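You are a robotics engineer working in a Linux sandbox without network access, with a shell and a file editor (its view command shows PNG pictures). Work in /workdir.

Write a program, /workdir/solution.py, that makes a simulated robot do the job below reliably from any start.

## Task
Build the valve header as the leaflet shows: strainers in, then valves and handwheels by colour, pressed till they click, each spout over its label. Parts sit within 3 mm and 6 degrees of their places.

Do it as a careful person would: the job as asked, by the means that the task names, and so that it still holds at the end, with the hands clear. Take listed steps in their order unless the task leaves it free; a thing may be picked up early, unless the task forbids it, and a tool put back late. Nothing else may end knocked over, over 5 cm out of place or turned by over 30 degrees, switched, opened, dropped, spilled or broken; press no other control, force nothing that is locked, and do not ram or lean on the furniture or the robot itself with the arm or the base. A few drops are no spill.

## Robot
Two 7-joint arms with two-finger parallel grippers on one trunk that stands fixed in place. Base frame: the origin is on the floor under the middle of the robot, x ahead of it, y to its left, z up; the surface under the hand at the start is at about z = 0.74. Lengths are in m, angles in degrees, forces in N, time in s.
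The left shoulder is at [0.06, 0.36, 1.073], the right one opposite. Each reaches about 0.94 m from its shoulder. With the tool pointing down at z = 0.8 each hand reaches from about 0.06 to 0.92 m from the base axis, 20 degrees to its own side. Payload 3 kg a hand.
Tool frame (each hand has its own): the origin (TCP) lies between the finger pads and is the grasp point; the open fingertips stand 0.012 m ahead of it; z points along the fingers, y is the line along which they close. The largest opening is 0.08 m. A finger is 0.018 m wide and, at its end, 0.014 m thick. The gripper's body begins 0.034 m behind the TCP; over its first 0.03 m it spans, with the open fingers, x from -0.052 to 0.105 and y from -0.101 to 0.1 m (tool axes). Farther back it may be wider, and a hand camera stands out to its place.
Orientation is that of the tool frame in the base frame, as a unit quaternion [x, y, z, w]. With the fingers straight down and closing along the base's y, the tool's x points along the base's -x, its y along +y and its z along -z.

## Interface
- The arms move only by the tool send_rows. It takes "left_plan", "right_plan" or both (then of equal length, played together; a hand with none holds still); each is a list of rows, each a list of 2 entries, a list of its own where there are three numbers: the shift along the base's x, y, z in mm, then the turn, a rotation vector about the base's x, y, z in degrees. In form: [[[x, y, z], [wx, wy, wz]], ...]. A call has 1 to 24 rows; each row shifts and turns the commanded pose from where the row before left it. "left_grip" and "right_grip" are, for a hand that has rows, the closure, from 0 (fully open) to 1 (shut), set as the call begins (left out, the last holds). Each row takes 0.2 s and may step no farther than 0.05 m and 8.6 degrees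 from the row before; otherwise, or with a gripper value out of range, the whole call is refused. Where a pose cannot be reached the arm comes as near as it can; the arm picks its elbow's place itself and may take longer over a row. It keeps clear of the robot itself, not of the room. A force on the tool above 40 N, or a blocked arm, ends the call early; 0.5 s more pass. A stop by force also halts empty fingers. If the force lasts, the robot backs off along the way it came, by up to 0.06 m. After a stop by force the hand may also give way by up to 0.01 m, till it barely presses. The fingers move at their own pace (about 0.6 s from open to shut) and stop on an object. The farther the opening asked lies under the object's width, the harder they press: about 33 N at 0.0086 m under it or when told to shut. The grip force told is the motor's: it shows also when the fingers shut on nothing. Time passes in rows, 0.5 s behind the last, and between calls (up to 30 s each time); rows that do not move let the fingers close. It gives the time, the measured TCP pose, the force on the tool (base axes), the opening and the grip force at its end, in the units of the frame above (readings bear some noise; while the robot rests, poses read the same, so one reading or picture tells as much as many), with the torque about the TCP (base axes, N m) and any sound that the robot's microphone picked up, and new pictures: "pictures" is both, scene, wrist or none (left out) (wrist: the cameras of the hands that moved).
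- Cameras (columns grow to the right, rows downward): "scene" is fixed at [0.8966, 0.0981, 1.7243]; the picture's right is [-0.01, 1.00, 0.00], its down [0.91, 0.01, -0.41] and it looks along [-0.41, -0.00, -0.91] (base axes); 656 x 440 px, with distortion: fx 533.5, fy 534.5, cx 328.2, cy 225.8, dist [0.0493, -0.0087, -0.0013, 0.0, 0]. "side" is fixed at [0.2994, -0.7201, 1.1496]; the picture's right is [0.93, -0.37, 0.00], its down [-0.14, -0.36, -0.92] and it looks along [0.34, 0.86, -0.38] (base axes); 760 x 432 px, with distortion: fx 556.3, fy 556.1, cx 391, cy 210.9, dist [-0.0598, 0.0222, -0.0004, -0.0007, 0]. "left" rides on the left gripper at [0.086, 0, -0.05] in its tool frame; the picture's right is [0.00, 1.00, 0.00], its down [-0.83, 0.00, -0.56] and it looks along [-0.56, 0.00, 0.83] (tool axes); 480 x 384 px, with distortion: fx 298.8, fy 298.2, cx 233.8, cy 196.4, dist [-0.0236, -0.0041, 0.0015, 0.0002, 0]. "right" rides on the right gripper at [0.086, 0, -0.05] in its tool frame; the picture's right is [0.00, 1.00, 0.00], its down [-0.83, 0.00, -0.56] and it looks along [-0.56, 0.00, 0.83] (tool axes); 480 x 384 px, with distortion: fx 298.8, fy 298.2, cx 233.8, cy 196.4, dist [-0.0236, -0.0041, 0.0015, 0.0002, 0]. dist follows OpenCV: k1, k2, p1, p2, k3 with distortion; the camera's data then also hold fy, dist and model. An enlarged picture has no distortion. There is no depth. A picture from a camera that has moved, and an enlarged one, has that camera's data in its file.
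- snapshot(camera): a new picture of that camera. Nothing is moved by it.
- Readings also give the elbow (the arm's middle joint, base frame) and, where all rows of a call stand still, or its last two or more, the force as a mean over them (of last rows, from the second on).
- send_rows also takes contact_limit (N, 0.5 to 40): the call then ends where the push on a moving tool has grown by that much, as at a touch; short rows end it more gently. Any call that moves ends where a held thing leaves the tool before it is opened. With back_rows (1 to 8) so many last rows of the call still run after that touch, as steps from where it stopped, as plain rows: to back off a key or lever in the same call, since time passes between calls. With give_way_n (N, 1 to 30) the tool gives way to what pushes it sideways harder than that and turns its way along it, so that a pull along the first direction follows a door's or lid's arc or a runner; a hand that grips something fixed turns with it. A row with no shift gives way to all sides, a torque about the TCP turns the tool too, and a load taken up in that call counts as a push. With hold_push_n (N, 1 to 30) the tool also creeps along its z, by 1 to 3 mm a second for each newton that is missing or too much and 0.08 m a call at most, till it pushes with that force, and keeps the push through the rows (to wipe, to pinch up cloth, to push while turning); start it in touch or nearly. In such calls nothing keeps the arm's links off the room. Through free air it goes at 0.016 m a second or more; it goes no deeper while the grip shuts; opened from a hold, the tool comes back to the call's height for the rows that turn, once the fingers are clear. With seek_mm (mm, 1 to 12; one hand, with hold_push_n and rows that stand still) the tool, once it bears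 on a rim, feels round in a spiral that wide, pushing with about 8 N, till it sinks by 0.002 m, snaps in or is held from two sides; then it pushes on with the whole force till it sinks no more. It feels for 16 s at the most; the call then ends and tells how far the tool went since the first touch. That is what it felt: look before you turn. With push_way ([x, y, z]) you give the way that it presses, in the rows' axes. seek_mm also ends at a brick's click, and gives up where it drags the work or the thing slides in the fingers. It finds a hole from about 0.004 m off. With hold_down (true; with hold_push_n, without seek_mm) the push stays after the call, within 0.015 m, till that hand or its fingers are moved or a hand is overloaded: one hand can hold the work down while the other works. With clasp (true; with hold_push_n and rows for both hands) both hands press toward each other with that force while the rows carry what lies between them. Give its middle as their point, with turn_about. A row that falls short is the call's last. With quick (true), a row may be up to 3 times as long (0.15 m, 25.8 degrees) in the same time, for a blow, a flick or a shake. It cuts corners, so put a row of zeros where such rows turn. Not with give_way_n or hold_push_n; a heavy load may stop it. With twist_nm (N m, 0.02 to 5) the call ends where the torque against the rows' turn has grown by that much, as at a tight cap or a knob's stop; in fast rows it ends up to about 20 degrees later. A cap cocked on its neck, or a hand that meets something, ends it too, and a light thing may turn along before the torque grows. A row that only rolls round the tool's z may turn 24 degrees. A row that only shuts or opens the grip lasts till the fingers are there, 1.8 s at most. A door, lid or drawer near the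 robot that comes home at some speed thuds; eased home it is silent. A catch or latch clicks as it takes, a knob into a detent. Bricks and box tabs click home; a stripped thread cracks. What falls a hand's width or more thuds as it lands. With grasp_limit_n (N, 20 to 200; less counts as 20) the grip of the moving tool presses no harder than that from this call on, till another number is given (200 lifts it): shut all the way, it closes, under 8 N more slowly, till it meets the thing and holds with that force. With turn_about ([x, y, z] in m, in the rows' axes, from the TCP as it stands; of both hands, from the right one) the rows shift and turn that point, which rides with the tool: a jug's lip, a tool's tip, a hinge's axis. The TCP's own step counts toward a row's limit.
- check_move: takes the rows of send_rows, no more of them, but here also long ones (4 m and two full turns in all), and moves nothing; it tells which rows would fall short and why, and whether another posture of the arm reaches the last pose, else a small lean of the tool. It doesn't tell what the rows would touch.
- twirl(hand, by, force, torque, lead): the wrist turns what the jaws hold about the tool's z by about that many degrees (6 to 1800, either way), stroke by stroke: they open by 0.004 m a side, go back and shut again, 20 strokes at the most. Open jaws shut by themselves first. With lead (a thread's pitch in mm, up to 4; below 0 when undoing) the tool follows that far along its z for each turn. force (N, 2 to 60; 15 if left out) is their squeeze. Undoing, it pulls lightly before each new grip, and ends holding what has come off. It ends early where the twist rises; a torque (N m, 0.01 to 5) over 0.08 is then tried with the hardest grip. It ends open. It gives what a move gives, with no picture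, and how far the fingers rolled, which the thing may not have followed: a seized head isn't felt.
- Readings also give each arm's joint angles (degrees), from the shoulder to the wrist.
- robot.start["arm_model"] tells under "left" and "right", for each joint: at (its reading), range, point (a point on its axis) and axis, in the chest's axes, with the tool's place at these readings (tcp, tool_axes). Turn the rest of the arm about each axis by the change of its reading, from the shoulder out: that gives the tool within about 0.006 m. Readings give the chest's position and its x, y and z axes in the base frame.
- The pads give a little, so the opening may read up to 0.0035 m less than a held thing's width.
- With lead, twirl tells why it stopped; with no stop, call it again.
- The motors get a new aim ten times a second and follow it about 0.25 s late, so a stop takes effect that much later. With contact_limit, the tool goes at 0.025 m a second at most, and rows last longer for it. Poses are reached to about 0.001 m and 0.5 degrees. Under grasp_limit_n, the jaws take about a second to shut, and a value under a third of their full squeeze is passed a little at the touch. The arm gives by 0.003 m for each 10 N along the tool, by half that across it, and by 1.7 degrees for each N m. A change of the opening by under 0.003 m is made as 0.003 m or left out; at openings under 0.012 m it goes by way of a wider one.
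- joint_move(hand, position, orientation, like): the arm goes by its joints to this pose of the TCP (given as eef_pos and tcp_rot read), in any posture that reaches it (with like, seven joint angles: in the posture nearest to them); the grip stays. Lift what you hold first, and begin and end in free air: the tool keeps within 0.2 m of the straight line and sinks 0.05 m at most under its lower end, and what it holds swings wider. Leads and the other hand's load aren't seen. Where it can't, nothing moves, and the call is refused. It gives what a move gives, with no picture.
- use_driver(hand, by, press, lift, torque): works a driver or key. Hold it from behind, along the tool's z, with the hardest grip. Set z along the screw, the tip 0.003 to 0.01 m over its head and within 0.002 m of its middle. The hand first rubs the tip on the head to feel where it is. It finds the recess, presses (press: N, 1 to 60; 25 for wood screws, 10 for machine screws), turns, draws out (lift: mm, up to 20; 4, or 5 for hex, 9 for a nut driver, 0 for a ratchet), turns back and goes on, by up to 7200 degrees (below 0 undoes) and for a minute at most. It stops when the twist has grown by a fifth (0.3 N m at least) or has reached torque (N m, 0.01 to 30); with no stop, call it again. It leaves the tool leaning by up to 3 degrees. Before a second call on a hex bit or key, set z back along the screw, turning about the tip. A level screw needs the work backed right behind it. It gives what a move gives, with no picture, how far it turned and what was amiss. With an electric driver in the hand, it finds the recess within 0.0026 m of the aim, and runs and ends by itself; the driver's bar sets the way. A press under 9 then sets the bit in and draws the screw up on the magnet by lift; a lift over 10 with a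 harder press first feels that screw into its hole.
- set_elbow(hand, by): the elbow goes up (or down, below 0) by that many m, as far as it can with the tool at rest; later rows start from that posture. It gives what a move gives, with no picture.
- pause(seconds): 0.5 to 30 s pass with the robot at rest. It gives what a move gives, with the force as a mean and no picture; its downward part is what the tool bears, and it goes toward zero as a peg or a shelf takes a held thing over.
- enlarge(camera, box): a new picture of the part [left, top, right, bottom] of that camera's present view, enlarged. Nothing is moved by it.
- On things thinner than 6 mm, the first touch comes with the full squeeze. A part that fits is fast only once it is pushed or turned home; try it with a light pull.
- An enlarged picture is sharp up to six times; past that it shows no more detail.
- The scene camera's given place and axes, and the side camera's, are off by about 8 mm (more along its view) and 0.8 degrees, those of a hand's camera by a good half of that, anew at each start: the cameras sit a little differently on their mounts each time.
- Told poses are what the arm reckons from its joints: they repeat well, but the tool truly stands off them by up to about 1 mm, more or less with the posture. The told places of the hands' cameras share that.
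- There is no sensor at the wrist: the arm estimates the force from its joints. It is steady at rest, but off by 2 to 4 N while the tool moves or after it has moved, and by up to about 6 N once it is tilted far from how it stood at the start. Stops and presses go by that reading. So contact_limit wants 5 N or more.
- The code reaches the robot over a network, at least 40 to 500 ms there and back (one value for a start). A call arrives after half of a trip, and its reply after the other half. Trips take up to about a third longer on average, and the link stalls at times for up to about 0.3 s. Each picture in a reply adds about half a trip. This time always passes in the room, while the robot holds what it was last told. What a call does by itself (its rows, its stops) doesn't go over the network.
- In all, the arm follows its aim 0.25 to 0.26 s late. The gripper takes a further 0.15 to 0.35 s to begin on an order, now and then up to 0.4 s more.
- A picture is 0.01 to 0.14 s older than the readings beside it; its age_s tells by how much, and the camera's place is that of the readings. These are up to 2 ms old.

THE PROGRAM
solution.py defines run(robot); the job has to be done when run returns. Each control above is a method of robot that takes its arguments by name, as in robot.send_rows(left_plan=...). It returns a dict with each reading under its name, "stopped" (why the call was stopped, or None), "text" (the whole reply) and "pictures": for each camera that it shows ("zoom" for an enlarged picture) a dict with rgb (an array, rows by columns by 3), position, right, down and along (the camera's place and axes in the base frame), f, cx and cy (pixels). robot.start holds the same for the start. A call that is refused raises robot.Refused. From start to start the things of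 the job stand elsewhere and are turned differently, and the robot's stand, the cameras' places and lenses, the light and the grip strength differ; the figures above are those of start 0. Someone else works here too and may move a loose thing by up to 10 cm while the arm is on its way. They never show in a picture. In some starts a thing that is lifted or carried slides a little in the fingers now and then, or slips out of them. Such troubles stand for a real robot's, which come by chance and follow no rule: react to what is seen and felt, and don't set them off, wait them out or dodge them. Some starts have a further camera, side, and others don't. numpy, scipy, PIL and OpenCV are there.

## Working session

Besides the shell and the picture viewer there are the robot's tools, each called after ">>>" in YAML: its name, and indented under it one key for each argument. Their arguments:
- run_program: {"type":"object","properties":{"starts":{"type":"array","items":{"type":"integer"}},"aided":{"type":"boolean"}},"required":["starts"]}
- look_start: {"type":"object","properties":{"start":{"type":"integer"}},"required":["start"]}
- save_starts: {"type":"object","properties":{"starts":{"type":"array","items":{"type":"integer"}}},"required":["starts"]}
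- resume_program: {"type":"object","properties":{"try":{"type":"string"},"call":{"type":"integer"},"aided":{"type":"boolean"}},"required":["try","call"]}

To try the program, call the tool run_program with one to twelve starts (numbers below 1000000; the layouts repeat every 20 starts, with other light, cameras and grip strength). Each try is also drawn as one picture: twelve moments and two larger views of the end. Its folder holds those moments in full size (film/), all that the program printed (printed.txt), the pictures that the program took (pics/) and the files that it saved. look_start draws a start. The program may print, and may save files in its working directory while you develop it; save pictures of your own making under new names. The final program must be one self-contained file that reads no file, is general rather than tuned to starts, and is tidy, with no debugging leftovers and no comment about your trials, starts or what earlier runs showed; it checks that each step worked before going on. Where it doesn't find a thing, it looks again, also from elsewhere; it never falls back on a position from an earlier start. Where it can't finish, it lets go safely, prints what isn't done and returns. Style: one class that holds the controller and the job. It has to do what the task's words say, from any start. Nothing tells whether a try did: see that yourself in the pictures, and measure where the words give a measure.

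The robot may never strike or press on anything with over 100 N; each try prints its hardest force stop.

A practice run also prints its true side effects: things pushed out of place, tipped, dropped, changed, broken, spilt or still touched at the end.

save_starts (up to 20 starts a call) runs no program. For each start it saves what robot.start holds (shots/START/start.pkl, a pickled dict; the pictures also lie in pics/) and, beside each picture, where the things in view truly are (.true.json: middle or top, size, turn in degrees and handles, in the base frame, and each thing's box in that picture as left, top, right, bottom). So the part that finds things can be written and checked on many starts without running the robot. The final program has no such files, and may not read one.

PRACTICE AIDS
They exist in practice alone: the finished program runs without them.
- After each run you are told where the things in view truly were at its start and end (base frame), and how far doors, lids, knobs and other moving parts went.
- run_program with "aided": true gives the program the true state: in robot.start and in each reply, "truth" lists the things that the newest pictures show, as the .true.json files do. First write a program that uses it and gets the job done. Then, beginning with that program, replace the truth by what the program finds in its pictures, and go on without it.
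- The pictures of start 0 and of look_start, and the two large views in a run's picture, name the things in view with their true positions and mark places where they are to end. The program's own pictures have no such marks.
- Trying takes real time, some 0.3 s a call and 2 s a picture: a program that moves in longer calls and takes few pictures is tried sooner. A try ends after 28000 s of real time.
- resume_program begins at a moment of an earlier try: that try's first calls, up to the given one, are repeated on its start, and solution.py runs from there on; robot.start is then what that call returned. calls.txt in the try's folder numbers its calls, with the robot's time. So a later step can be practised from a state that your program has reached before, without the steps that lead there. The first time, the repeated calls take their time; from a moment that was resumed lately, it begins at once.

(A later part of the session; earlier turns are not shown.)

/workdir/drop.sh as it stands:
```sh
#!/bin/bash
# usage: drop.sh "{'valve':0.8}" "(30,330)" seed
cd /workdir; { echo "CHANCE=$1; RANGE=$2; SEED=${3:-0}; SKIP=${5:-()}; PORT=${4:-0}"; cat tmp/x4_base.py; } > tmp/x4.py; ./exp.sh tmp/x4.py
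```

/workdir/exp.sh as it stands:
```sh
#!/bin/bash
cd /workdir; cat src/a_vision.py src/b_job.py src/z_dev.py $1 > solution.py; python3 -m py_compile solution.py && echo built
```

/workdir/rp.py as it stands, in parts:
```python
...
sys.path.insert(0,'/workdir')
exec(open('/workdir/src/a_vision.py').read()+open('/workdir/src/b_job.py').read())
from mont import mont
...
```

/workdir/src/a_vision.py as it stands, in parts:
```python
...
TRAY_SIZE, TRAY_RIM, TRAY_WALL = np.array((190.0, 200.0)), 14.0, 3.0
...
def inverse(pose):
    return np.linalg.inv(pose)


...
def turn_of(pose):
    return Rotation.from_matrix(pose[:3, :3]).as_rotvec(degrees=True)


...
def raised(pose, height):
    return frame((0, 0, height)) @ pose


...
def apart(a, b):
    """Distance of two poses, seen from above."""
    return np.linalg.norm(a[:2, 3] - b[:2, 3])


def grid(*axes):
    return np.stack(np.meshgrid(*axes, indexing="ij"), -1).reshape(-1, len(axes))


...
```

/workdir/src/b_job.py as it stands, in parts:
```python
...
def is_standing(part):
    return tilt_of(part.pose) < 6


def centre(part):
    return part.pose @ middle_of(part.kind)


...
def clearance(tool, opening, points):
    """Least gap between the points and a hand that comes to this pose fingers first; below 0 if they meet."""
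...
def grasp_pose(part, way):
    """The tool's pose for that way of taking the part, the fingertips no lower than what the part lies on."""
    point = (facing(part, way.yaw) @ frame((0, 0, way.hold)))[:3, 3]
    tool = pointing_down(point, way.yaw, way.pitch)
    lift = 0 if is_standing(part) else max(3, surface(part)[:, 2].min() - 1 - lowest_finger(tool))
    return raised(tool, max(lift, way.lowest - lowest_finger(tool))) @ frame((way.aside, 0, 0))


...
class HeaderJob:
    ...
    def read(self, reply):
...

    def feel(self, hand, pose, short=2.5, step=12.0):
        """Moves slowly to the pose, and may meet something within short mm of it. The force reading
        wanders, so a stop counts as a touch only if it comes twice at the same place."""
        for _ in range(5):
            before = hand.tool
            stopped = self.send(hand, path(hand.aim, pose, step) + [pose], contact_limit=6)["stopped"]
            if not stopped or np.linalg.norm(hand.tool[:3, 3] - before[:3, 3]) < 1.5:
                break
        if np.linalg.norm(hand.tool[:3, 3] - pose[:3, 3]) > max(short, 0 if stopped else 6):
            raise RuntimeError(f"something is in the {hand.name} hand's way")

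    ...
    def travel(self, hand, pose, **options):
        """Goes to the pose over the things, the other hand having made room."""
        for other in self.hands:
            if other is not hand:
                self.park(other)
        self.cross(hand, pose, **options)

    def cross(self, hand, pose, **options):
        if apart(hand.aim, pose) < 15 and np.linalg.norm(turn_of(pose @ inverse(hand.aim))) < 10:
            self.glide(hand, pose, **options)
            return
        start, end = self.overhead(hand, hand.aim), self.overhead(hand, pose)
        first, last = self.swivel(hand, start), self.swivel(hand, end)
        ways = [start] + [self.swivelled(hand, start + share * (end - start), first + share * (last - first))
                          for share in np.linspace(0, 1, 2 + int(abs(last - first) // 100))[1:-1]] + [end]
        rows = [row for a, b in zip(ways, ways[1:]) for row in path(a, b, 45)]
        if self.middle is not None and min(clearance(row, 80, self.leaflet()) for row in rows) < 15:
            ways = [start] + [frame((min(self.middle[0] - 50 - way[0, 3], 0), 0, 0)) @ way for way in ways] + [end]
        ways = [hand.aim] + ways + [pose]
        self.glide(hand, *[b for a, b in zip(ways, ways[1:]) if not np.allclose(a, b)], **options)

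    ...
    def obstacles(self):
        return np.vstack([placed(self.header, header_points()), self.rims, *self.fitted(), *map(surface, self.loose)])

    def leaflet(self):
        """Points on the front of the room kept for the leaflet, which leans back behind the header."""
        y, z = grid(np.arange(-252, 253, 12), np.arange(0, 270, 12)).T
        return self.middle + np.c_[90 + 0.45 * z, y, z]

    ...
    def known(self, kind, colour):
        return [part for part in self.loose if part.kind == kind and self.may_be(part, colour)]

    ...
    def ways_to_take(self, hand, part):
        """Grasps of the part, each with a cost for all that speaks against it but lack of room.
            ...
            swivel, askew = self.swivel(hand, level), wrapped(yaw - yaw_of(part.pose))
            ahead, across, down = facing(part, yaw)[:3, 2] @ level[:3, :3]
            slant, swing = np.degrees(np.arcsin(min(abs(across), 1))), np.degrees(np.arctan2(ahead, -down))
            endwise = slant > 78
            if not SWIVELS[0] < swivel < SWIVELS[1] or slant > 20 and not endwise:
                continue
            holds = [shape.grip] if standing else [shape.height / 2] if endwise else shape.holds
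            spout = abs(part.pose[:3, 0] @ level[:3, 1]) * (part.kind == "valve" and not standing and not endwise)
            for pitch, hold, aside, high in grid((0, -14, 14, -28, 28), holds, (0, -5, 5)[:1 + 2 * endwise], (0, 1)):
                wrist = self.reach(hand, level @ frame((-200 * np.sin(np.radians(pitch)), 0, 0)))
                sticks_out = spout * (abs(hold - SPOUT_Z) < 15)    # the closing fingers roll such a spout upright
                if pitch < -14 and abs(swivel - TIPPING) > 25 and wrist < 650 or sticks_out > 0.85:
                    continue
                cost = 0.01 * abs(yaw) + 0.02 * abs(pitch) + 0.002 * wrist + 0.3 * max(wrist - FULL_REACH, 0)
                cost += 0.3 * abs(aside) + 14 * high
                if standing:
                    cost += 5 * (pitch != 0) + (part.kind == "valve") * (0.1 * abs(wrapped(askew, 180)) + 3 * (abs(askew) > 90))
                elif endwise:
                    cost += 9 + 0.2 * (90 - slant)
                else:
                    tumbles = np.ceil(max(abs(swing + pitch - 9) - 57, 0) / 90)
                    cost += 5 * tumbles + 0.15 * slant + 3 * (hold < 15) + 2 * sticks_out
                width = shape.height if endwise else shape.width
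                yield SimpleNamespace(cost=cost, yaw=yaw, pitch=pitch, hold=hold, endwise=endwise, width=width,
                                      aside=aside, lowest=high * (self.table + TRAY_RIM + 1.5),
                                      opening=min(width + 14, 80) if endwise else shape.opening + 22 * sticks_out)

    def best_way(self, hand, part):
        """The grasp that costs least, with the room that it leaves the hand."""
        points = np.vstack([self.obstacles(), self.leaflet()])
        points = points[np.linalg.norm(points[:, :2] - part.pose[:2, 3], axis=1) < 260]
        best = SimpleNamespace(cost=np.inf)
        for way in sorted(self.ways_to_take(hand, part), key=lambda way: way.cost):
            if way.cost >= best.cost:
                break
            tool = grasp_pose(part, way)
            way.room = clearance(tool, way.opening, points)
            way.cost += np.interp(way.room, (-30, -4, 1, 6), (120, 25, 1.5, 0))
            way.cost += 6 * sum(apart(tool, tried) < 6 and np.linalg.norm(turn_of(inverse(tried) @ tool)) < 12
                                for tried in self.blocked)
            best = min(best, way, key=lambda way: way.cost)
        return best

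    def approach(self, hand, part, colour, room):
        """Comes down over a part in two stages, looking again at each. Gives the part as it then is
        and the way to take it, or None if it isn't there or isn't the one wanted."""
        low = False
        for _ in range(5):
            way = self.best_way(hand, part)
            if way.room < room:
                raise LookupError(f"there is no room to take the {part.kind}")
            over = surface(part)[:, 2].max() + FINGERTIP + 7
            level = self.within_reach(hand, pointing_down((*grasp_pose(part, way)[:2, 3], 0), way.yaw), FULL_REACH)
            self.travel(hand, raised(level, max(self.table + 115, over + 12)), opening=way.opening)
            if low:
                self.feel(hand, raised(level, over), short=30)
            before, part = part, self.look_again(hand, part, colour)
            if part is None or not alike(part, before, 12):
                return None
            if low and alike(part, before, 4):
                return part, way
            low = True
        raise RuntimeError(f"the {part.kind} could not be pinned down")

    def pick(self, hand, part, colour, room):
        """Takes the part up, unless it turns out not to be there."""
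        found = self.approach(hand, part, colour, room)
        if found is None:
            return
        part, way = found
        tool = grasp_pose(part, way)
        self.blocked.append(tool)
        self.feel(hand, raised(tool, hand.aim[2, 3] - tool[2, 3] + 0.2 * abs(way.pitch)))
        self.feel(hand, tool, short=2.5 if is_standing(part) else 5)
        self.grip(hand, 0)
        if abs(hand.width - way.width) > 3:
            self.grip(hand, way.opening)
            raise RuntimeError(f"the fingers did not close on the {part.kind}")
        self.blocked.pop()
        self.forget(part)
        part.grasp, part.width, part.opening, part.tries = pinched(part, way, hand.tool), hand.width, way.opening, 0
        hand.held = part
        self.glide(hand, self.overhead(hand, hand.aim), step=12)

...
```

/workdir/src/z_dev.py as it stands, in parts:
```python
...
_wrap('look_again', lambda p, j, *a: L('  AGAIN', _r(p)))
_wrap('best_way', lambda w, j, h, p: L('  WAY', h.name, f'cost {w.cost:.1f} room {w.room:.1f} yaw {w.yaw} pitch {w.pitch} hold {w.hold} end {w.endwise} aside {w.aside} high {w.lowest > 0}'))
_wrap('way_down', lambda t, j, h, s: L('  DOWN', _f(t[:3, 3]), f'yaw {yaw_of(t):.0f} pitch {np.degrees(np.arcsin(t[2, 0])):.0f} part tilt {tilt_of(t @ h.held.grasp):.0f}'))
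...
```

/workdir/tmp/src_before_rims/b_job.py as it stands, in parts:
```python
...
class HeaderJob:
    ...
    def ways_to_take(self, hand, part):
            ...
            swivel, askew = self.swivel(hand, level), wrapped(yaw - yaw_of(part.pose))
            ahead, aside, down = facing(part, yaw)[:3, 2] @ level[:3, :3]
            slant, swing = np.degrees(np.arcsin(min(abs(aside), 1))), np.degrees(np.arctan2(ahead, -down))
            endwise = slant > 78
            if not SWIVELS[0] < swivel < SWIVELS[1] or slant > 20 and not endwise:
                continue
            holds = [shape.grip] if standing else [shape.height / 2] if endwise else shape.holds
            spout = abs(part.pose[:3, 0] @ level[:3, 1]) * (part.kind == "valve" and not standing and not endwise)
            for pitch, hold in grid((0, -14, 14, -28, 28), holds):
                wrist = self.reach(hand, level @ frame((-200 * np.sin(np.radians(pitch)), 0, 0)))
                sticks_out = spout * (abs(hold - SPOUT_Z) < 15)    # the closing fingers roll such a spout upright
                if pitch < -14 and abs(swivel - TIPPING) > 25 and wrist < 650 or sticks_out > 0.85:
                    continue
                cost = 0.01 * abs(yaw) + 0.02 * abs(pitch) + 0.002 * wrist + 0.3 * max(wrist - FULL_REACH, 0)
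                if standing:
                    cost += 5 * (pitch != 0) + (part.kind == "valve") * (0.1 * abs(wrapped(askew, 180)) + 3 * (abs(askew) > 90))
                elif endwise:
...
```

View /workdir/tmp/a.jpg

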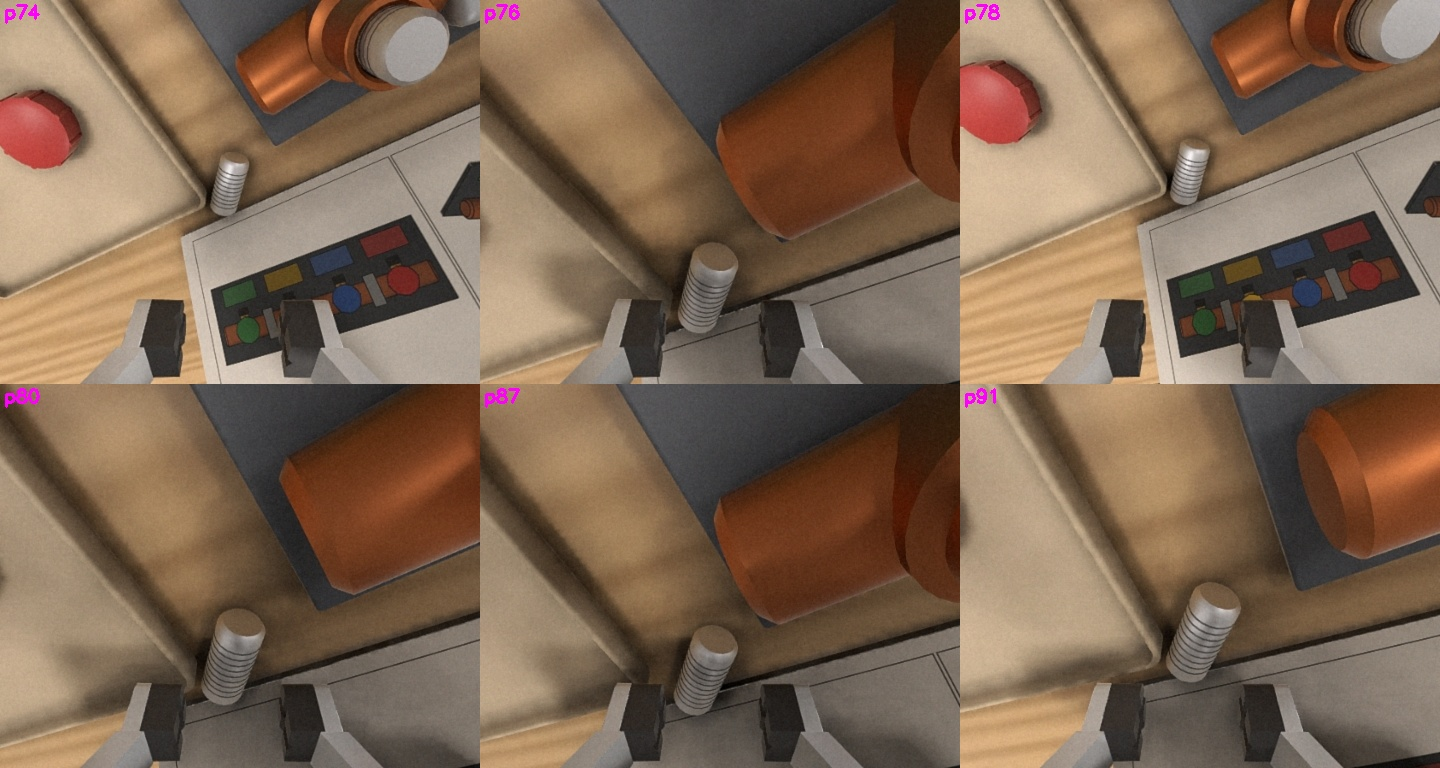

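```bash
cd /workdir && python3 - <<'EOF'
b=open('src/b_job.py').read()
def rep(s,old,new):
    assert s.count(old)==1,(s.count(old),old)
    return s.replace(old,new)
b=rep(b,"for pitch, hold, aside, high in grid((0, -14, 14, -28, 28), holds, (0, -5, 5)[:1 + 2 * endwise], (0, 1)):","for pitch, hold in grid((0, -14, 14, -28, 28), holds):")
b=rep(b,"                cost += 0.3 * abs(aside) + 14 * high\n","")
b=rep(b,"                                      aside=aside, lowest=high * (self.table + TRAY_RIM + 1.5),\n","")
i=b.index("    def best_way(self"); j=b.index("    def approach(self")
b=b[:i]+'''    def variants(self, part, way):
        """The grasp and its changes for a tight place: less open, off to one side, the fingertips over the rims."""
        over_rim = self.table + TRAY_RIM + 1
        within_grasp = way.pitch == 0 and centre(part)[2, 3] > over_rim - 3
        narrower = min(0.55 * (way.opening - way.width), 8.5)
        for narrow, aside, high in grid((0, 1), (0, -5, 5) if way.endwise else (0,), range(1 + within_grasp)):
            changes = dict(cost=way.cost + 3 * narrow + 0.3 * abs(aside) + 14 * high,
                           opening=way.opening - narrow * narrower, aside=aside, lowest=high * over_rim)
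            yield SimpleNamespace(**{**vars(way), **changes})

    def best_way(self, hand, part):
        """The grasp that costs least, with the room that it leaves the hand."""
        points = np.vstack([self.obstacles(), self.leaflet()])
        points = points[np.linalg.norm(points[:, :2] - part.pose[:2, 3], axis=1) < 260]
        best = SimpleNamespace(cost=np.inf)
        for plain in sorted(self.ways_to_take(hand, part), key=lambda way: way.cost):
            if plain.cost >= best.cost:
                break
            for way in self.variants(part, plain):
                if way.cost < best.cost:
                    tool = grasp_pose(part, way)
                    way.room = clearance(tool, way.opening, points)
                    way.cost += np.interp(way.room, (-30, -4, 1, 6), (120, 25, 1.5, 0))
                    way.cost += 6 * sum(close_to(tool, tried, 6, 12) for tried in self.blocked)
                    best = min(best, way, key=lambda way: way.cost)
        return best

'''+b[j:]
b=rep(b,"if apart(hand.aim, pose) < 15 and np.linalg.norm(turn_of(pose @ inverse(hand.aim))) < 10:","if close_to(hand.aim, pose, 15, 10):")
open('src/b_job.py','w').write(b)
a=open('src/a_vision.py').read()
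a=rep(a,'''def grid(*axes):''','''def close_to(a, b, distance, angle):
    return apart(a, b) < distance and np.linalg.norm(turn_of(inverse(a) @ b)) < angle


def grid(*axes):''')
open('src/a_vision.py','w').write(a)
EOF
sed -i "s/aside {w.aside} high/open {w.opening:.0f} aside {w.aside} high/" src/z_dev.py
grep -n "F .* [2-9][0-9]\.[0-9] w\|stopped.*40\|above\|blocked" runs/028_start9/log.txt | cut -c1-170 | head; grep -n -i "40" runs/028_start9/calls.txt | grep -i "stop" | cut -c1-250 | head -3; tail -3 runs/028_start9/calls.txt | cut -c1-200
```

```text
678 1430.8 s snapshot
679 1431.4 s enlarge
680 1436.5 s send_rows
```

```bash
cd /workdir && grep -n "stopped" runs/028_start9/log.txt | sed 's/.*stopped/stopped/' | sed 's/row [0-9]*//' | sort | uniq -c; grep -n "out of reach" -B8 runs/028_start9/log.txt | cut -c1-170 | tail -12; grep -n "stopped" runs/028_start9/log.txt | grep -v "tool chang" | cut -c1-200
```

```text
     23 stopped in  (left hand): the force on the tool changed 
      1 stopped in  (left hand): the force on the tool passed i
      3 stopped in  (right hand): the force on the tool change
     20 stopped in  (right hand): the force on the tool changed
939-[601 p218]       l 8 712.1 -181.2 800.4 yaw -23.8 pitch -14.3 F -1.5 -0.1 1.0 w 32.0  
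940-[601 p218] PRINT strainer 4: something is in the left hand's way
941-[601 p218]   WAY left cost 67.9 room -10.5 yaw -24.0 pitch -28 hold 28 end False aside 0 high True
942-[601 p218]   WAY right cost 67.5 room -8.3 yaw -24.0 pitch -14 hold 7 end False aside 0 high True
943-[601 p218] pick right strainer None 0.72 705.8 -175.3 748.3 r 33.5 85.4 -33.5 None -20
944-[601 p218]   WAY right cost 67.5 room -8.3 yaw -24.0 pitch -14 hold 7 end False aside 0 high True
945-[602 p218]       l 24 497.9 379.0 1028.8 yaw -6.0 pitch -3.8 F -2.9 -0.1 1.8 w 32.0  
946-[603 p218]       l 10 429.1 559.1 1066.5 yaw 0.1 pitch -0.5 F -0.4 0.4 1.3 w 32.0  
947:[603 p218] PRINT strainer 4: the left hand did not get where it was sent: out of reach
934:[596 p216]       l 12 668.3 -145.0 797.3 yaw -24.0 pitch 0.2 F -0.5 -0.2 4.9 w 32.0  stopped in row 9 (left hand): the force on the tool passed i
```

```bash
cd /workdir && python3 - <<'EOF'
b=open('src/b_job.py').read()
def rep(s,old,new):
    assert s.count(old)==1,(s.count(old),old)
    return s.replace(old,new)
b=rep(b,'''    def approach(self, hand''','''    def clear_of_things(self, pose, opening):
        """The pose, raised where need be till a hand with that opening touches nothing that is known."""
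        points = np.vstack([self.obstacles(), self.leaflet()])
        return raised(pose, next((h for h in range(0, 100, 5) if clearance(raised(pose, h), opening, points) > 1), 100))

    def approach(self, hand''')
b=rep(b,'''            self.travel(hand, raised(level, max(self.table + 115, over + 12)), opening=way.opening)
            if low:
                self.feel(hand, raised(level, over), short=30)
''','''            high = self.clear_of_things(raised(level, max(self.table + 115, over + 12)), way.opening)
            self.travel(hand, high, opening=way.opening)
            if low:
                self.feel(hand, self.clear_of_things(raised(level, over), way.opening), short=30)
''')
open('src/b_job.py','w').write(b)
EOF
./drop.sh "{'strainer':1.0}" "(30,170)" 3 0 "('valve','wheel')"
```

```text
built
```

>>> run_program:
  starts: [9]
  aided: true

```text
start 9: the program ran to its end; ended at 887 s after 455 calls; force stops 2, the hardest at 74 N; side effects: none; picture: runs/029_start9/film.png
truly, at the start (base frame, m): copper header middle [0.621, -0.01, 0.778], turned -85.0 degrees; mesh strainer middle [0.681, -0.256, 0.764], turned -90.0 degrees; mesh strainer middle [0.681, -0.302, 0.764], turned -90.0 degrees; mesh strainer middle [0.681, -0.348, 0.764], turned -90.0 degrees; mesh strainer middle [0.681, -0.394, 0.764], turned -90.0 degrees; red push-fit valve middle [0.662, 0.235, 0.781], turned -90.0 degrees; red handwheel middle [0.623, -0.28, 0.753], turned -90.0 degrees; blue push-fit valve middle [0.572, 0.335, 0.781], turned -90.0 degrees; blue handwheel middle [0.557, -0.37, 0.753], turned -90.0 degrees; yellow push-fit valve middle [0.662, 0.335, 0.781], turned -90.0 degrees; yellow handwheel middle [0.623, -0.37, 0.753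], turned -90.0 degrees; green push-fit valve middle [0.572, 0.235, 0.781], turned -90.0 degrees; green handwheel middle [0.557, -0.28, 0.753], turned -90.0 degrees; handwheel tray middle [0.615, -0.325, 0.747], turned -90.0 degrees; valve tray middle [0.615, 0.285, 0.747], turned -90.0 degrees; header leaflet middle [0.824, -0.052, 0.873], turned -90.0 degrees
truly, at the end (base frame, m): copper header middle [0.621, -0.01, 0.778], turned -85.0 degrees; mesh strainer middle [0.631, 0.112, 0.809], turned -96.0 degrees; mesh strainer middle [0.652, -0.128, 0.809], turned -85.0 degrees; mesh strainer middle [0.645, -0.048, 0.809], turned -106.0 degrees; mesh strainer middle [0.637, 0.032, 0.809], turned -77.0 degrees; red push-fit valve middle [0.662, 0.235, 0.781], turned -90.0 degrees; red handwheel middle [0.626, -0.281, 0.753], turned -91.0 degrees; blue push-fit valve middle [0.572, 0.335, 0.781], turned -90.0 degrees; blue handwheel middle [0.559, -0.37, 0.753], turned -91.0 degrees; yellow push-fit valve middle [0.662, 0.335, 0.781], turned -90.0 degrees; yellow handwheel middle [0.625, -0.371, 0.753], turned -91.0 degrees; green push-fit valve middle [0.572, 0.235, 0.781], turned -90.0 degrees; green handwheel middle [0.56, -0.28, 0.753], turned -91.0 degrees; handwheel tray middle [0.617, -0.326, 0.747], turned -91.0 degrees; valve tray middle [0.615, 0.285, 0.747], turned -90.0 degrees
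strainer 1: the strainer slipped out of the right hand
strainer 2: the strainer slipped out of the right hand
strainer 3: the strainer slipped out of the right hand
strainer 4 has to wait: there is no room to take the strainer
strainer 4: something is in the right hand's way
strainer 4: something is in the right hand's way
strainer 4: something is in the right hand's way
strainer 4: something is in the right hand's way
strainer 4: something is in the right hand's way
strainer 4: something is in the right hand's way
strainer 4: something is in the right hand's way
strainer 4: something is in the right hand's way
strainer 4: something is in the right hand's way
strainer 4: something is in the right hand's way
strainer 4: something is in the right hand's way
strainer 4: something is in the right hand's way
strainer 4: something is in the right hand's way
strainer 4: something is in the right hand's way
strainer 4: something is in the left hand's way
strainer 4: the left hand did not get where it was sent: out of reach
strainer 4: something is in the right hand's way
Not done: valve 1, valve 2, valve 3, valve 4, wheel 1, wheel 2, wheel 3, wheel 4
calls 455 time 887 cpu 95
```

```bash
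cd /workdir && grep -n "passed i" -B9 -A2 runs/029_start9/log.txt | grep -v "confirm\|zoomfit" | cut -c1-165; grep "PRINT\|WAY\|AGAIN" runs/029_start9/log.txt | grep -B2 "PRINT.*4" | grep -v "^--\|PRINT" | cut -c1-125 | head -44
```

```text
[195 p78]   WAY right cost 18.7 room -0.6 yaw 58.0 pitch -14 hold 28 end False open 32 aside 0 high False
[195 p78]   WAY right cost 18.7 room -0.6 yaw 58.0 pitch -14 hold 28 end False open 32 aside 0 high False
[198 p80]   WAY right cost 19.9 room -0.2 yaw 58.0 pitch -14 hold 19 end False open 24 aside 0 high False
[202 p82]   AGAIN strainer None 0.82 666.3 -198.4 748.1 tilt 90 head 75
[208 p84]   WAY right cost 23.6 room -1.0 yaw 56.0 pitch -14 hold 28 end False open 24 aside 0 high False
[212 p86]   AGAIN strainer None 0.83 668.4 -199.1 748.0 tilt 90 head 73
[218 p88]   WAY right cost 29.1 room -0.9 yaw 56.0 pitch -14 hold 28 end False open 24 aside 0 high False
[222 p90]   AGAIN strainer None 0.84 668.5 -199.2 747.8 tilt 90 head 73
[228 p92]   WAY right cost 30.1 room -1.8 yaw 58.0 pitch -14 hold 19 end False open 32 aside 0 high False
[232 p94]   AGAIN strainer None 0.83 668.4 -198.9 747.7 tilt 90 head 73
[238 p96]   WAY right cost 35.0 room -0.8 yaw 54.0 pitch -14 hold 28 end False open 24 aside 0 high False
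[242 p98]   AGAIN strainer None 0.82 668.3 -199.2 748.0 tilt 90 head 73
[248 p100]   WAY right cost 35.2 room -1.6 yaw 58.0 pitch -14 hold 19 end False open 32 aside 0 high False
[252 p102]   AGAIN strainer None 0.83 668.5 -199.0 748.0 tilt 90 head 73
[258 p104]   WAY right cost 36.6 room -3.9 yaw -16.0 pitch 0.0 hold 19.0 end True open 52 aside -5 high False
[262 p106]   AGAIN strainer None 0.62 669.3 -197.0 748.1 tilt 90 head 73
[268 p108]   WAY right cost 36.1 room -4.6 yaw 60.0 pitch 0 hold 28 end False open 32 aside 0 high False
[272 p110]   AGAIN strainer None 0.84 668.6 -198.9 748.0 tilt 90 head 73
[278 p112]   WAY right cost 36.7 room -3.8 yaw 54.0 pitch -14 hold 7 end False open 32 aside 0 high False
[282 p114]   AGAIN strainer None 0.80 668.3 -199.0 747.9 tilt 90 head 73
[288 p116]   WAY right cost 39.0 room -0.5 yaw 56.0 pitch -14 hold 28 end False open 24 aside 0 high False
[292 p118]   AGAIN strainer None 0.83 668.3 -198.9 747.8 tilt 90 head 73
[298 p120]   WAY right cost 39.9 room -5.4 yaw 54.0 pitch 0 hold 19 end False open 32 aside 0 high False
[302 p122]   AGAIN strainer None 0.81 668.4 -199.0 747.9 tilt 90 head 73
[308 p124]   WAY right cost 39.8 room -3.5 yaw -28.0 pitch 0.0 hold 19.0 end True open 44 aside 5 high False
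[312 p126]   AGAIN strainer None 0.68 669.4 -197.0 748.0 tilt 90 head 73
[319 p128]   WAY right cost 38.7 room -4.3 yaw -14.0 pitch 14.0 hold 19.0 end True open 52 aside -5 high False
[323 p130]   AGAIN strainer None 0.62 669.2 -197.0 748.0 tilt 90 head 73
[329 p132]   WAY right cost 40.8 room -1.5 yaw 58.0 pitch -14 hold 19 end False open 32 aside 0 high False
[333 p134]   AGAIN strainer None 0.83 668.6 -199.1 748.0 tilt 90 head 73
[341 p136]   WAY left cost 44.1 room -1.1 yaw -124.0 pitch 14 hold 7 end False open 24 aside 0 high False
[345 p138]   AGAIN strainer None 0.82 669.4 -196.4 748.0 tilt 90 head 74
[346 p138]   WAY right cost 42.6 room -4.7 yaw 58.0 pitch 0 hold 28 end False open 32 aside 0 high False
[346 p138]   WAY right cost 42.6 room -4.7 yaw 58.0 pitch 0 hold 28 end False open 32 aside 0 high False
[353 p140]   WAY right cost 41.7 room -4.2 yaw -20.0 pitch 14.0 hold 19.0 end True open 44 aside 5 high False
[357 p142]   AGAIN strainer None 0.65 669.0 -196.9 747.9 tilt 90 head 73
[427 p169]   WAY left cost 1.2 room 7.5 yaw 0.0 pitch 0.0 hold 35.5 end False open 32 aside 0 high False
[430 p170]   AGAIN strainer None 0.74 428.0 -127.1 758.8 tilt 0 head -52
```

```bash
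cd /workdir && grep "stopped" runs/029_start9/log.txt | sed 's/.*stopped/stopped/' | sed 's/row [0-9]*//' | sort | uniq -c; sed -n '/^\[341 p136\]   WAY left/,/^\[353 p140\]/p' runs/029_start9/log.txt | grep -v "confirm\|zoomfit" | cut -c1-150;  sed -n '/^\[202 p82\]   AGAIN/,/^\[208 p84\]/p' runs/029_start9/log.txt | grep -v "confirm\|zoomfit" | cut -c1-150; python3 rp.py 29_9 "[79,81,85,105,135,137]" 3; tail -30 runs/029_start9/calls.txt | head -3; ls runs/029_start9
```

```text
     31 stopped in  (right hand): the force on the tool changed
      2 stopped in  (right hand): the force on the tool passed 
[341 p136]   WAY left cost 44.1 room -1.1 yaw -124.0 pitch 14 hold 7 end False open 24 aside 0 high False
[342 p136]       l 3 635.9 -180.3 855.1 yaw -123.9 pitch 0.1 F -1.4 1.5 1.4 w 23.6  
[343 p136]       l 12 636.4 -180.5 780.5 yaw -123.9 pitch 0.1 F -1.6 0.8 2.1 w 23.6  
[345 p138]   AGAIN strainer None 0.82 669.4 -196.4 748.0 tilt 90 head 74
[346 p138]       l 8 643.7 -188.0 781.8 yaw -123.9 pitch 3.7 F -0.6 1.1 2.2 w 23.6  
[346 p138] PRINT strainer 4: something is in the left hand's way
[346 p138]   WAY left cost 47.7 room -3.1 yaw -122.0 pitch 14 hold 19 end False open 32 aside 0 high False
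[346 p138]   WAY right cost 42.6 room -4.7 yaw 58.0 pitch 0 hold 28 end False open 32 aside 0 high False
[346 p138] pick right strainer None 0.82 664.0 -214.6 748.0 r -57.0 76.3 57.0 None -20
[346 p138]   WAY right cost 42.6 room -4.7 yaw 58.0 pitch 0 hold 28 end False open 32 aside 0 high False
[347 p138]       l 24 460.9 403.3 981.7 yaw -28.3 pitch -7.6 F -1.7 0.8 -0.3 w 23.6  
[348 p138]       l 10 408.2 578.5 1017.1 yaw -0.0 pitch -10.1 F -2.0 0.5 -0.7 w 23.6  
[348 p138] PRINT strainer 4: the left hand did not get where it was sent: out of reach
[348 p138]   WAY left cost 47.7 room -3.1 yaw -122.0 pitch 14 hold 19 end False open 32 aside 0 high False
[348 p138]   WAY right cost 42.6 room -4.7 yaw 58.0 pitch 0 hold 28 end False open 32 aside 0 high False
[348 p138] pick right strainer None 0.82 664.0 -214.6 748.0 r -57.0 76.3 57.0 None -20
[348 p138]   WAY right cost 42.6 room -4.7 yaw 58.0 pitch 0 hold 28 end False open 32 aside 0 high False
[349 p138]       l 4 429.0 558.0 1020.2 yaw 0.1 pitch -0.5 F -1.7 1.7 -0.3 w 23.6  
[350 p138]       r 24 666.9 -205.0 862.6 yaw 57.9 pitch 0.1 F 0.5 -0.8 -0.3 w 32.0  
[351 p138]       r 3 667.1 -205.3 854.6 yaw 57.9 pitch -0.0 F 2.2 -0.5 0.1 w 32.0  
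[202 p82]   AGAIN strainer None 0.82 666.3 -198.4 748.1 tilt 90 head 75
[203 p82]       r 5 666.7 -198.3 784.4 yaw 58.2 pitch -13.8 F 1.3 1.1 1.1 w 23.2  
[204 p82]       r 6 668.6 -200.1 761.1 yaw 58.4 pitch -14.1 F -0.2 -1.4 2.6 w 23.2  stopped in row 6 (right hand): the force on the tool changed
[205 p82]       r 4 668.5 -200.0 761.2 yaw 58.3 pitch -13.9 F 1.3 -0.2 0.3 w 23.2  stopped in row 3 (right hand): the force on the tool changed
[205 p82] PRINT strainer 4: something is in the right hand's way
[205 p82]   WAY left cost 35.8 room 0.1 yaw -122.0 pitch 14 hold 19 end False open 24 aside 0 high False
[205 p82]   WAY right cost 20.4 room -1.1 yaw 64.0 pitch -14 hold 28 end False open 32 aside 0 high False
[205 p82] pick right strainer None 0.82 661.5 -216.8 748.1 r -58.3 75.6 58.3 None -20
[205 p82]   WAY right cost 20.4 room -1.1 yaw 64.0 pitch -14 hold 28 end False open 32 aside 0 high False
[206 p82]       r 14 664.3 -207.5 854.6 yaw 63.6 pitch -0.0 F 0.9 -0.3 -0.6 w 32.0  
426 838.6 s snapshot
427 839.1 s enlarge
428 840.8 s send_rows
calls.txt
film
film.png
log.txt
mounts.pkl
pics
printed.txt
solution.py
```

View /workdir/tmp/a.jpg

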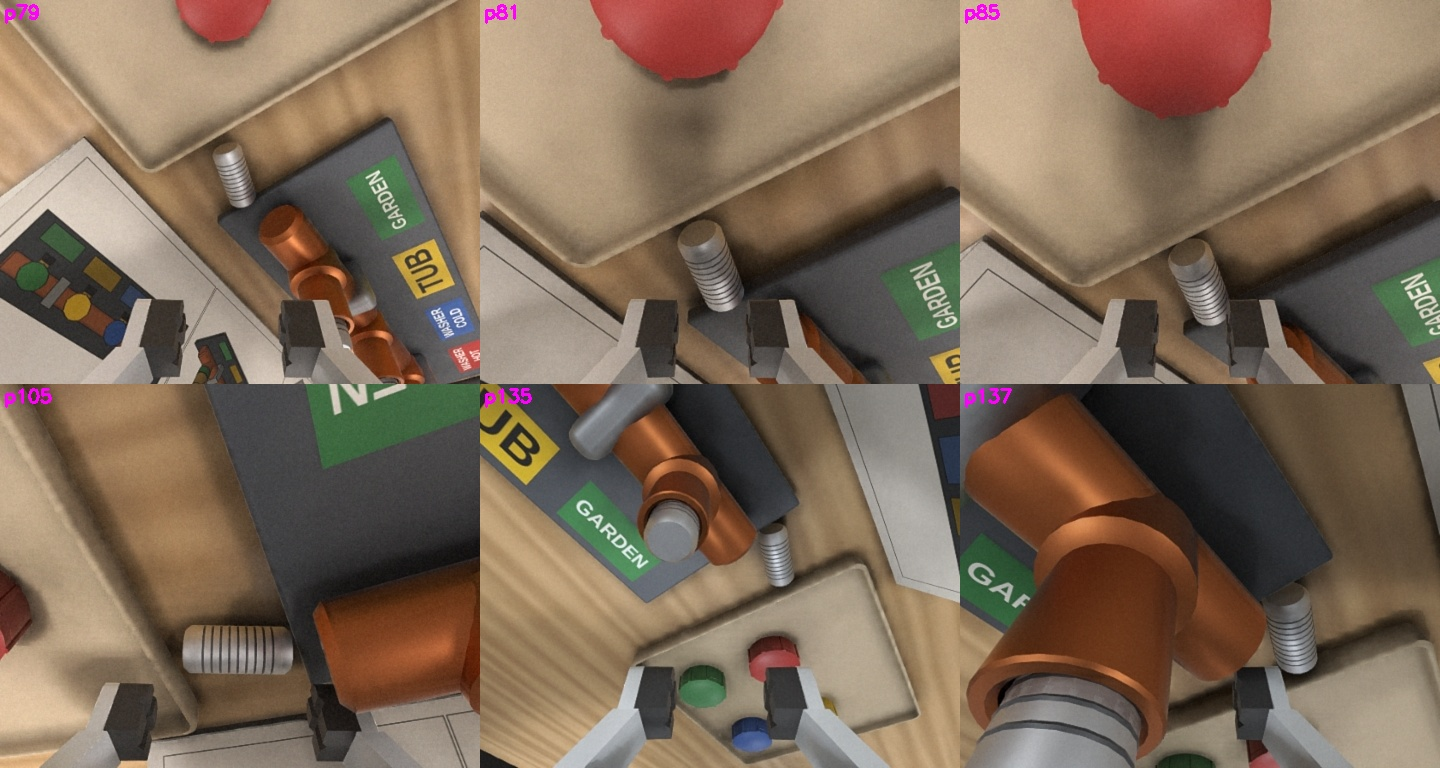

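```bash
cd /workdir && grep -n "tool passed" -B7 -A2 runs/029_start9/log.txt | grep -v "confirm\|zoomfit" | cut -c1-165
```

```text
354-[228 p92]   AGAIN strainer None 0.74 668.7 -199.1 747.9 tilt 90 head 73
355-[228 p92]   WAY right cost 30.1 room -1.8 yaw 58.0 pitch -14 hold 19 end False open 32 aside 0 high False
356-[229 p92]       r 3 667.7 -199.0 854.7 yaw 57.8 pitch -0.1 F 1.4 -0.2 -0.7 w 32.0  
357-[230 p92]       r 11 668.1 -199.0 789.8 yaw 57.8 pitch -0.1 F 1.0 -0.1 1.1 w 32.0  
359-[232 p94]   AGAIN strainer None 0.83 668.4 -198.9 747.7 tilt 90 head 73
360-[233 p94]       r 5 667.4 -198.9 793.0 yaw 57.8 pitch -14.0 F 1.4 -0.2 0.9 w 32.0  
361:[234 p94]       r 8 669.5 -200.8 761.6 yaw 58.0 pitch -14.0 F 1.5 -0.2 1.2 w 32.0  stopped in row 8 (right hand): the force on the tool passed 
362-[235 p94]       r 4 669.7 -201.0 761.6 yaw 57.8 pitch -14.0 F 1.2 -0.7 0.6 w 32.0  stopped in row 2 (right hand): the force on the tool changed
363-[235 p94] PRINT strainer 4: something is in the right hand's way
--
525-[329 p132]   AGAIN strainer None 0.76 668.4 -199.0 747.7 tilt 90 head 73
526-[329 p132]   WAY right cost 40.8 room -1.5 yaw 58.0 pitch -14 hold 19 end False open 32 aside 0 high False
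527-[330 p132]       r 3 668.1 -199.3 854.6 yaw 58.2 pitch 0.1 F 0.4 -0.3 -0.7 w 32.0  
528-[331 p132]       r 12 668.4 -199.0 780.5 yaw 58.2 pitch 0.1 F -0.4 -0.1 0.5 w 32.0  
530-[333 p134]   AGAIN strainer None 0.83 668.6 -199.1 748.0 tilt 90 head 73
531-[334 p134]       r 5 668.1 -199.3 783.6 yaw 57.9 pitch -14.1 F 0.8 -0.6 -1.1 w 32.0  
532:[335 p134]       r 6 669.1 -200.0 761.8 yaw 58.0 pitch -14.0 F 1.1 -0.9 0.8 w 32.0  stopped in row 5 (right hand): the force on the tool passed 
533-[336 p134]       r 4 669.3 -200.1 761.8 yaw 58.0 pitch -14.0 F 1.8 -0.6 0.0 w 32.0  stopped in row 3 (right hand): the force on the tool changed
534-[336 p134] PRINT strainer 4: something is in the right hand's way
```

```bash
cd /workdir && python3 - <<'EOF'
b=open('src/b_job.py').read()
def rep(s,old,new):
    assert s.count(old)==1,(s.count(old),old)
    return s.replace(old,new)
b=rep(b,"def feel(self, hand, pose, short=2.5, step=12.0):","def feel(self, hand, pose, short=2.5, step=3.5):")
b=rep(b,"self.feel(hand, tool, short=2.5 if is_standing(part) else 5)","self.feel(hand, tool, short=2.5 if is_standing(part) else 8, step=2.5)")
open('src/b_job.py','w').write(b)
EOF
./drop.sh "{'strainer':1.0}" "(60,200)" 5 0 "('valve','wheel')"
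```

```text
built
```

>>> run_program:
  starts: [9,2,6,13]
  aided: true

```text
start 9: the program ran to its end; ended at 443 s after 263 calls; force stops 0; side effects: none; picture: runs/030_start9/film.png
truly, at the start (base frame, m): copper header middle [0.621, -0.01, 0.778], turned -85.0 degrees; mesh strainer middle [0.681, -0.256, 0.764], turned -90.0 degrees; mesh strainer middle [0.681, -0.302, 0.764], turned -90.0 degrees; mesh strainer middle [0.681, -0.348, 0.764], turned -90.0 degrees; mesh strainer middle [0.681, -0.394, 0.764], turned -90.0 degrees; red push-fit valve middle [0.662, 0.235, 0.781], turned -90.0 degrees; red handwheel middle [0.623, -0.28, 0.753], turned -90.0 degrees; blue push-fit valve middle [0.572, 0.335, 0.781], turned -90.0 degrees; blue handwheel middle [0.557, -0.37, 0.753], turned -90.0 degrees; yellow push-fit valve middle [0.662, 0.335, 0.781], turned -90.0 degrees; yellow handwheel middle [0.623, -0.37, 0.753], turned -90.0 degrees; green push-fit valve middle [0.572, 0.235, 0.781], turned -90.0 degrees; green handwheel middle [0.557, -0.28, 0.753], turned -90.0 degrees; handwheel tray middle [0.615, -0.325, 0.747], turned -90.0 degrees; valve tray middle [0.615, 0.285, 0.747], turned -90.0 degrees; header leaflet middle [0.824, -0.052, 0.873], turned -90.0 degrees
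truly, at the end (base frame, m): copper header middle [0.621, -0.01, 0.778], turned -85.0 degrees; mesh strainer middle [0.652, -0.127, 0.809], turned -74.0 degrees; mesh strainer middle [0.644, -0.048, 0.809], turned -101.0 degrees; mesh strainer middle [0.638, 0.032, 0.809], turned -85.0 degrees; mesh strainer middle [0.631, 0.111, 0.809], turned -89.0 degrees; red push-fit valve middle [0.662, 0.235, 0.781], turned -90.0 degrees; red handwheel middle [0.623, -0.28, 0.753], turned -90.0 degrees; blue push-fit valve middle [0.572, 0.335, 0.781], turned -90.0 degrees; blue handwheel middle [0.557, -0.37, 0.753], turned -90.0 degrees; yellow push-fit valve middle [0.662, 0.335, 0.781], turned -90.0 degrees; yellow handwheel middle [0.623, -0.37, 0.753], turned -90.0 degrees; green push-fit valve middle [0.572, 0.235, 0.781], turned -90.0 degrees; green handwheel middle [0.557, -0.28, 0.753], turned -90.0 degrees; handwheel tray middle [0.615, -0.325, 0.747], turned -90.0 degrees; valve tray middle [0.615, 0.285, 0.747], turned -90.0 degrees
strainer 1: the strainer slipped out of the right hand
strainer 2: the strainer slipped out of the right hand
strainer 3: the strainer slipped out of the right hand
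strainer 4: the strainer slipped out of the right hand
Not done: valve 1, valve 2, valve 3, valve 4, wheel 1, wheel 2, wheel 3, wheel 4
calls 263 time 443 cpu 28

start 2: the program ran to its end; ended at 551 s after 301 calls; force stops 0; side effects: none; picture: runs/030_start2/film.png
truly, at the start (base frame, m): copper header middle [0.617, 0.133, 0.778], turned -85.0 degrees; mesh strainer middle [0.681, -0.106, 0.764], turned -90.0 degrees; mesh strainer middle [0.681, -0.152, 0.764], turned -90.0 degrees; mesh strainer middle [0.681, -0.198, 0.764], turned -90.0 degrees; mesh strainer middle [0.681, -0.244, 0.764], turned -90.0 degrees; red push-fit valve middle [0.662, 0.385, 0.781], turned -90.0 degrees; red handwheel middle [0.623, -0.13, 0.753], turned -90.0 degrees; blue push-fit valve middle [0.572, 0.485, 0.781], turned -90.0 degrees; blue handwheel middle [0.557, -0.22, 0.753], turned -90.0 degrees; yellow push-fit valve middle [0.662, 0.485, 0.781], turned -90.0 degrees; yellow handwheel middle [0.623, -0.22, 0.753], turned -90.0 degrees; green push-fit valve middle [0.572, 0.385, 0.781], turned -90.0 degrees; green handwheel middle [0.557, -0.13, 0.753], turned -90.0 degrees; valve tray middle [0.615, 0.435, 0.747], turned -90.0 degrees; handwheel tray middle [0.615, -0.175, 0.747], turned -90.0 degrees; header leaflet middle [0.836, 0.12, 0.873], turned -92.0 degrees
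truly, at the end (base frame, m): copper header middle [0.617, 0.133, 0.778], turned -85.0 degrees; mesh strainer middle [0.627, 0.254, 0.809], turned -28.0 degrees; mesh strainer middle [0.648, 0.015, 0.809], turned -84.0 degrees; mesh strainer middle [0.641, 0.095, 0.809], turned -85.0 degrees; mesh strainer middle [0.634, 0.174, 0.809], turned -79.0 degrees; red push-fit valve middle [0.662, 0.385, 0.781], turned -90.0 degrees; red handwheel middle [0.606, -0.155, 0.753], turned -92.0 degrees; blue push-fit valve middle [0.572, 0.485, 0.781], turned -90.0 degrees; blue handwheel middle [0.557, -0.22, 0.753], turned -90.0 degrees; yellow push-fit valve middle [0.662, 0.485, 0.781], turned -90.0 degrees; yellow handwheel middle [0.623, -0.22, 0.753], turned -90.0 degrees; green push-fit valve middle [0.572, 0.385, 0.781], turned -90.0 degrees; green handwheel middle [0.557, -0.13, 0.753], turned -90.0 degrees; valve tray middle [0.615, 0.435, 0.747], turned -90.0 degrees
strainer 1: the strainer slipped out of the right hand
strainer 2: the strainer slipped out of the right hand
strainer 3: the strainer slipped out of the right hand
strainer 4 has to wait: there is no room to take the strainer
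Not done: valve 1, valve 2, valve 3, valve 4, wheel 1, wheel 2, wheel 3, wheel 4
calls 301 time 551 cpu 38

start 6: the program ran to its end; ended at 898 s after 645 calls; force stops 0; side effects: none; picture: runs/030_start6/film.png
truly, at the start (base frame, m): copper header middle [0.614, 0.137, 0.778], turned -92.0 degrees; mesh strainer middle [0.681, -0.106, 0.764], turned -90.0 degrees; mesh strainer middle [0.681, -0.152, 0.764], turned -90.0 degrees; mesh strainer middle [0.681, -0.198, 0.764], turned -90.0 degrees; mesh strainer middle [0.681, -0.244, 0.764], turned -90.0 degrees; red push-fit valve middle [0.662, 0.385, 0.781], turned -90.0 degrees; red handwheel middle [0.623, -0.13, 0.753], turned -90.0 degrees; blue push-fit valve middle [0.572, 0.485, 0.781], turned -90.0 degrees; blue handwheel middle [0.557, -0.22, 0.753], turned -90.0 degrees; yellow push-fit valve middle [0.662, 0.485, 0.781], turned -90.0 degrees; yellow handwheel middle [0.623, -0.22, 0.753], turned -90.0 degrees; green push-fit valve middle [0.572, 0.385, 0.781], turned -90.0 degrees; green handwheel middle [0.557, -0.13, 0.753], turned -90.0 degrees; valve tray middle [0.615, 0.435, 0.747], turned -90.0 degrees; header leaflet middle [0.843, 0.162, 0.873], turned -91.0 degrees; handwheel tray middle [0.615, -0.175, 0.747], turned -90.0 degrees
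truly, at the end (base frame, m): copper header middle [0.614, 0.137, 0.778], turned -92.0 degrees; mesh strainer middle [0.951, -0.071, 0.748], turned 0.0 degrees; mesh strainer middle [0.63, 0.016, 0.809], turned -91.0 degrees; mesh strainer middle [0.632, 0.096, 0.809], turned -94.0 degrees; mesh strainer middle [0.636, 0.176, 0.809], turned -92.0 degrees; red push-fit valve middle [0.662, 0.385, 0.781], turned -90.0 degrees; red handwheel middle [0.569, -0.21, 0.753], turned -102.0 degrees; blue push-fit valve middle [0.572, 0.485, 0.781], turned -90.0 degrees; blue handwheel middle [0.569, -0.256, 0.753], turned 43.0 degrees; yellow push-fit valve middle [0.662, 0.485, 0.781], turned -90.0 degrees; yellow handwheel middle [0.608, -0.255, 0.753], turned -84.0 degrees; green push-fit valve middle [0.572, 0.385, 0.781], turned -90.0 degrees; green handwheel middle [0.571, -0.147, 0.753], turned -81.0 degrees; valve tray middle [0.615, 0.435, 0.747], turned -90.0 degrees
strainer 1: the strainer slipped out of the right hand
strainer 2: the strainer slipped out of the right hand
strainer 3: the strainer slipped out of the right hand
strainer 4: something is in the right hand's way
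strainer 4: something is in the right hand's way
strainer 4: the fingers did not close on the strainer
strainer 4: the fingers did not close on the strainer
strainer 4: the fingers did not close on the strainer
strainer 4 has to wait: there is no room to take the strainer
strainer 4: the strainer slipped out of the right hand
strainer 4 has to wait: the strainer is nowhere to be seen
Not done: strainer 4, valve 1, valve 2, valve 3, valve 4, wheel 1, wheel 2, wheel 3, wheel 4
calls 645 time 898 cpu 214

start 13: the program ran to its end; ended at 502 s after 307 calls; force stops 0; side effects: none; picture: runs/030_start13/film.png
truly, at the start (base frame, m): copper header middle [0.705, -0.01, 0.778], turned -92.0 degrees; mesh strainer middle [0.781, -0.256, 0.764], turned -90.0 degrees; mesh strainer middle [0.781, -0.302, 0.764], turned -90.0 degrees; mesh strainer middle [0.781, -0.348, 0.764], turned -90.0 degrees; mesh strainer middle [0.781, -0.394, 0.764], turned -90.0 degrees; red push-fit valve middle [0.762, 0.235, 0.781], turned -90.0 degrees; red handwheel middle [0.723, -0.28, 0.753], turned -90.0 degrees; blue push-fit valve middle [0.672, 0.335, 0.781], turned -90.0 degrees; blue handwheel middle [0.657, -0.37, 0.753], turned -90.0 degrees; yellow push-fit valve middle [0.762, 0.335, 0.781], turned -90.0 degrees; yellow handwheel middle [0.723, -0.37, 0.753], turned -90.0 degrees; green push-fit valve middle [0.672, 0.235, 0.781], turned -90.0 degrees; green handwheel middle [0.657, -0.28, 0.753], turned -90.0 degrees; valve tray middle [0.715, 0.285, 0.747], turned -90.0 degrees; handwheel tray middle [0.715, -0.325, 0.747], turned -90.0 degrees; header leaflet middle [0.942, -0.02, 0.873], turned -90.0 degrees
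truly, at the end (base frame, m): copper header middle [0.705, -0.01, 0.778], turned -92.0 degrees; mesh strainer middle [0.721, -0.131, 0.809], turned -95.0 degrees; mesh strainer middle [0.724, -0.051, 0.809], turned -92.0 degrees; mesh strainer middle [0.726, 0.028, 0.809], turned -91.0 degrees; mesh strainer middle [0.729, 0.108, 0.809], turned -93.0 degrees; red push-fit valve middle [0.762, 0.235, 0.781], turned -90.0 degrees; red handwheel middle [0.723, -0.28, 0.753], turned -90.0 degrees; blue push-fit valve middle [0.672, 0.335, 0.781], turned -90.0 degrees; blue handwheel middle [0.657, -0.37, 0.753], turned -90.0 degrees; yellow push-fit valve middle [0.762, 0.335, 0.781], turned -90.0 degrees; yellow handwheel middle [0.723, -0.37, 0.753], turned -90.0 degrees; green push-fit valve middle [0.672, 0.235, 0.781], turned -90.0 degrees; green handwheel middle [0.657, -0.28, 0.753], turned -90.0 degrees
strainer 1: the strainer slipped out of the right hand
strainer 2: the strainer slipped out of the right hand
strainer 3: the strainer slipped out of the right hand
strainer 4: the strainer slipped out of the right hand
Not done: valve 1, valve 2, valve 3, valve 4, wheel 1, wheel 2, wheel 3, wheel 4
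calls 307 time 502 cpu 32
```

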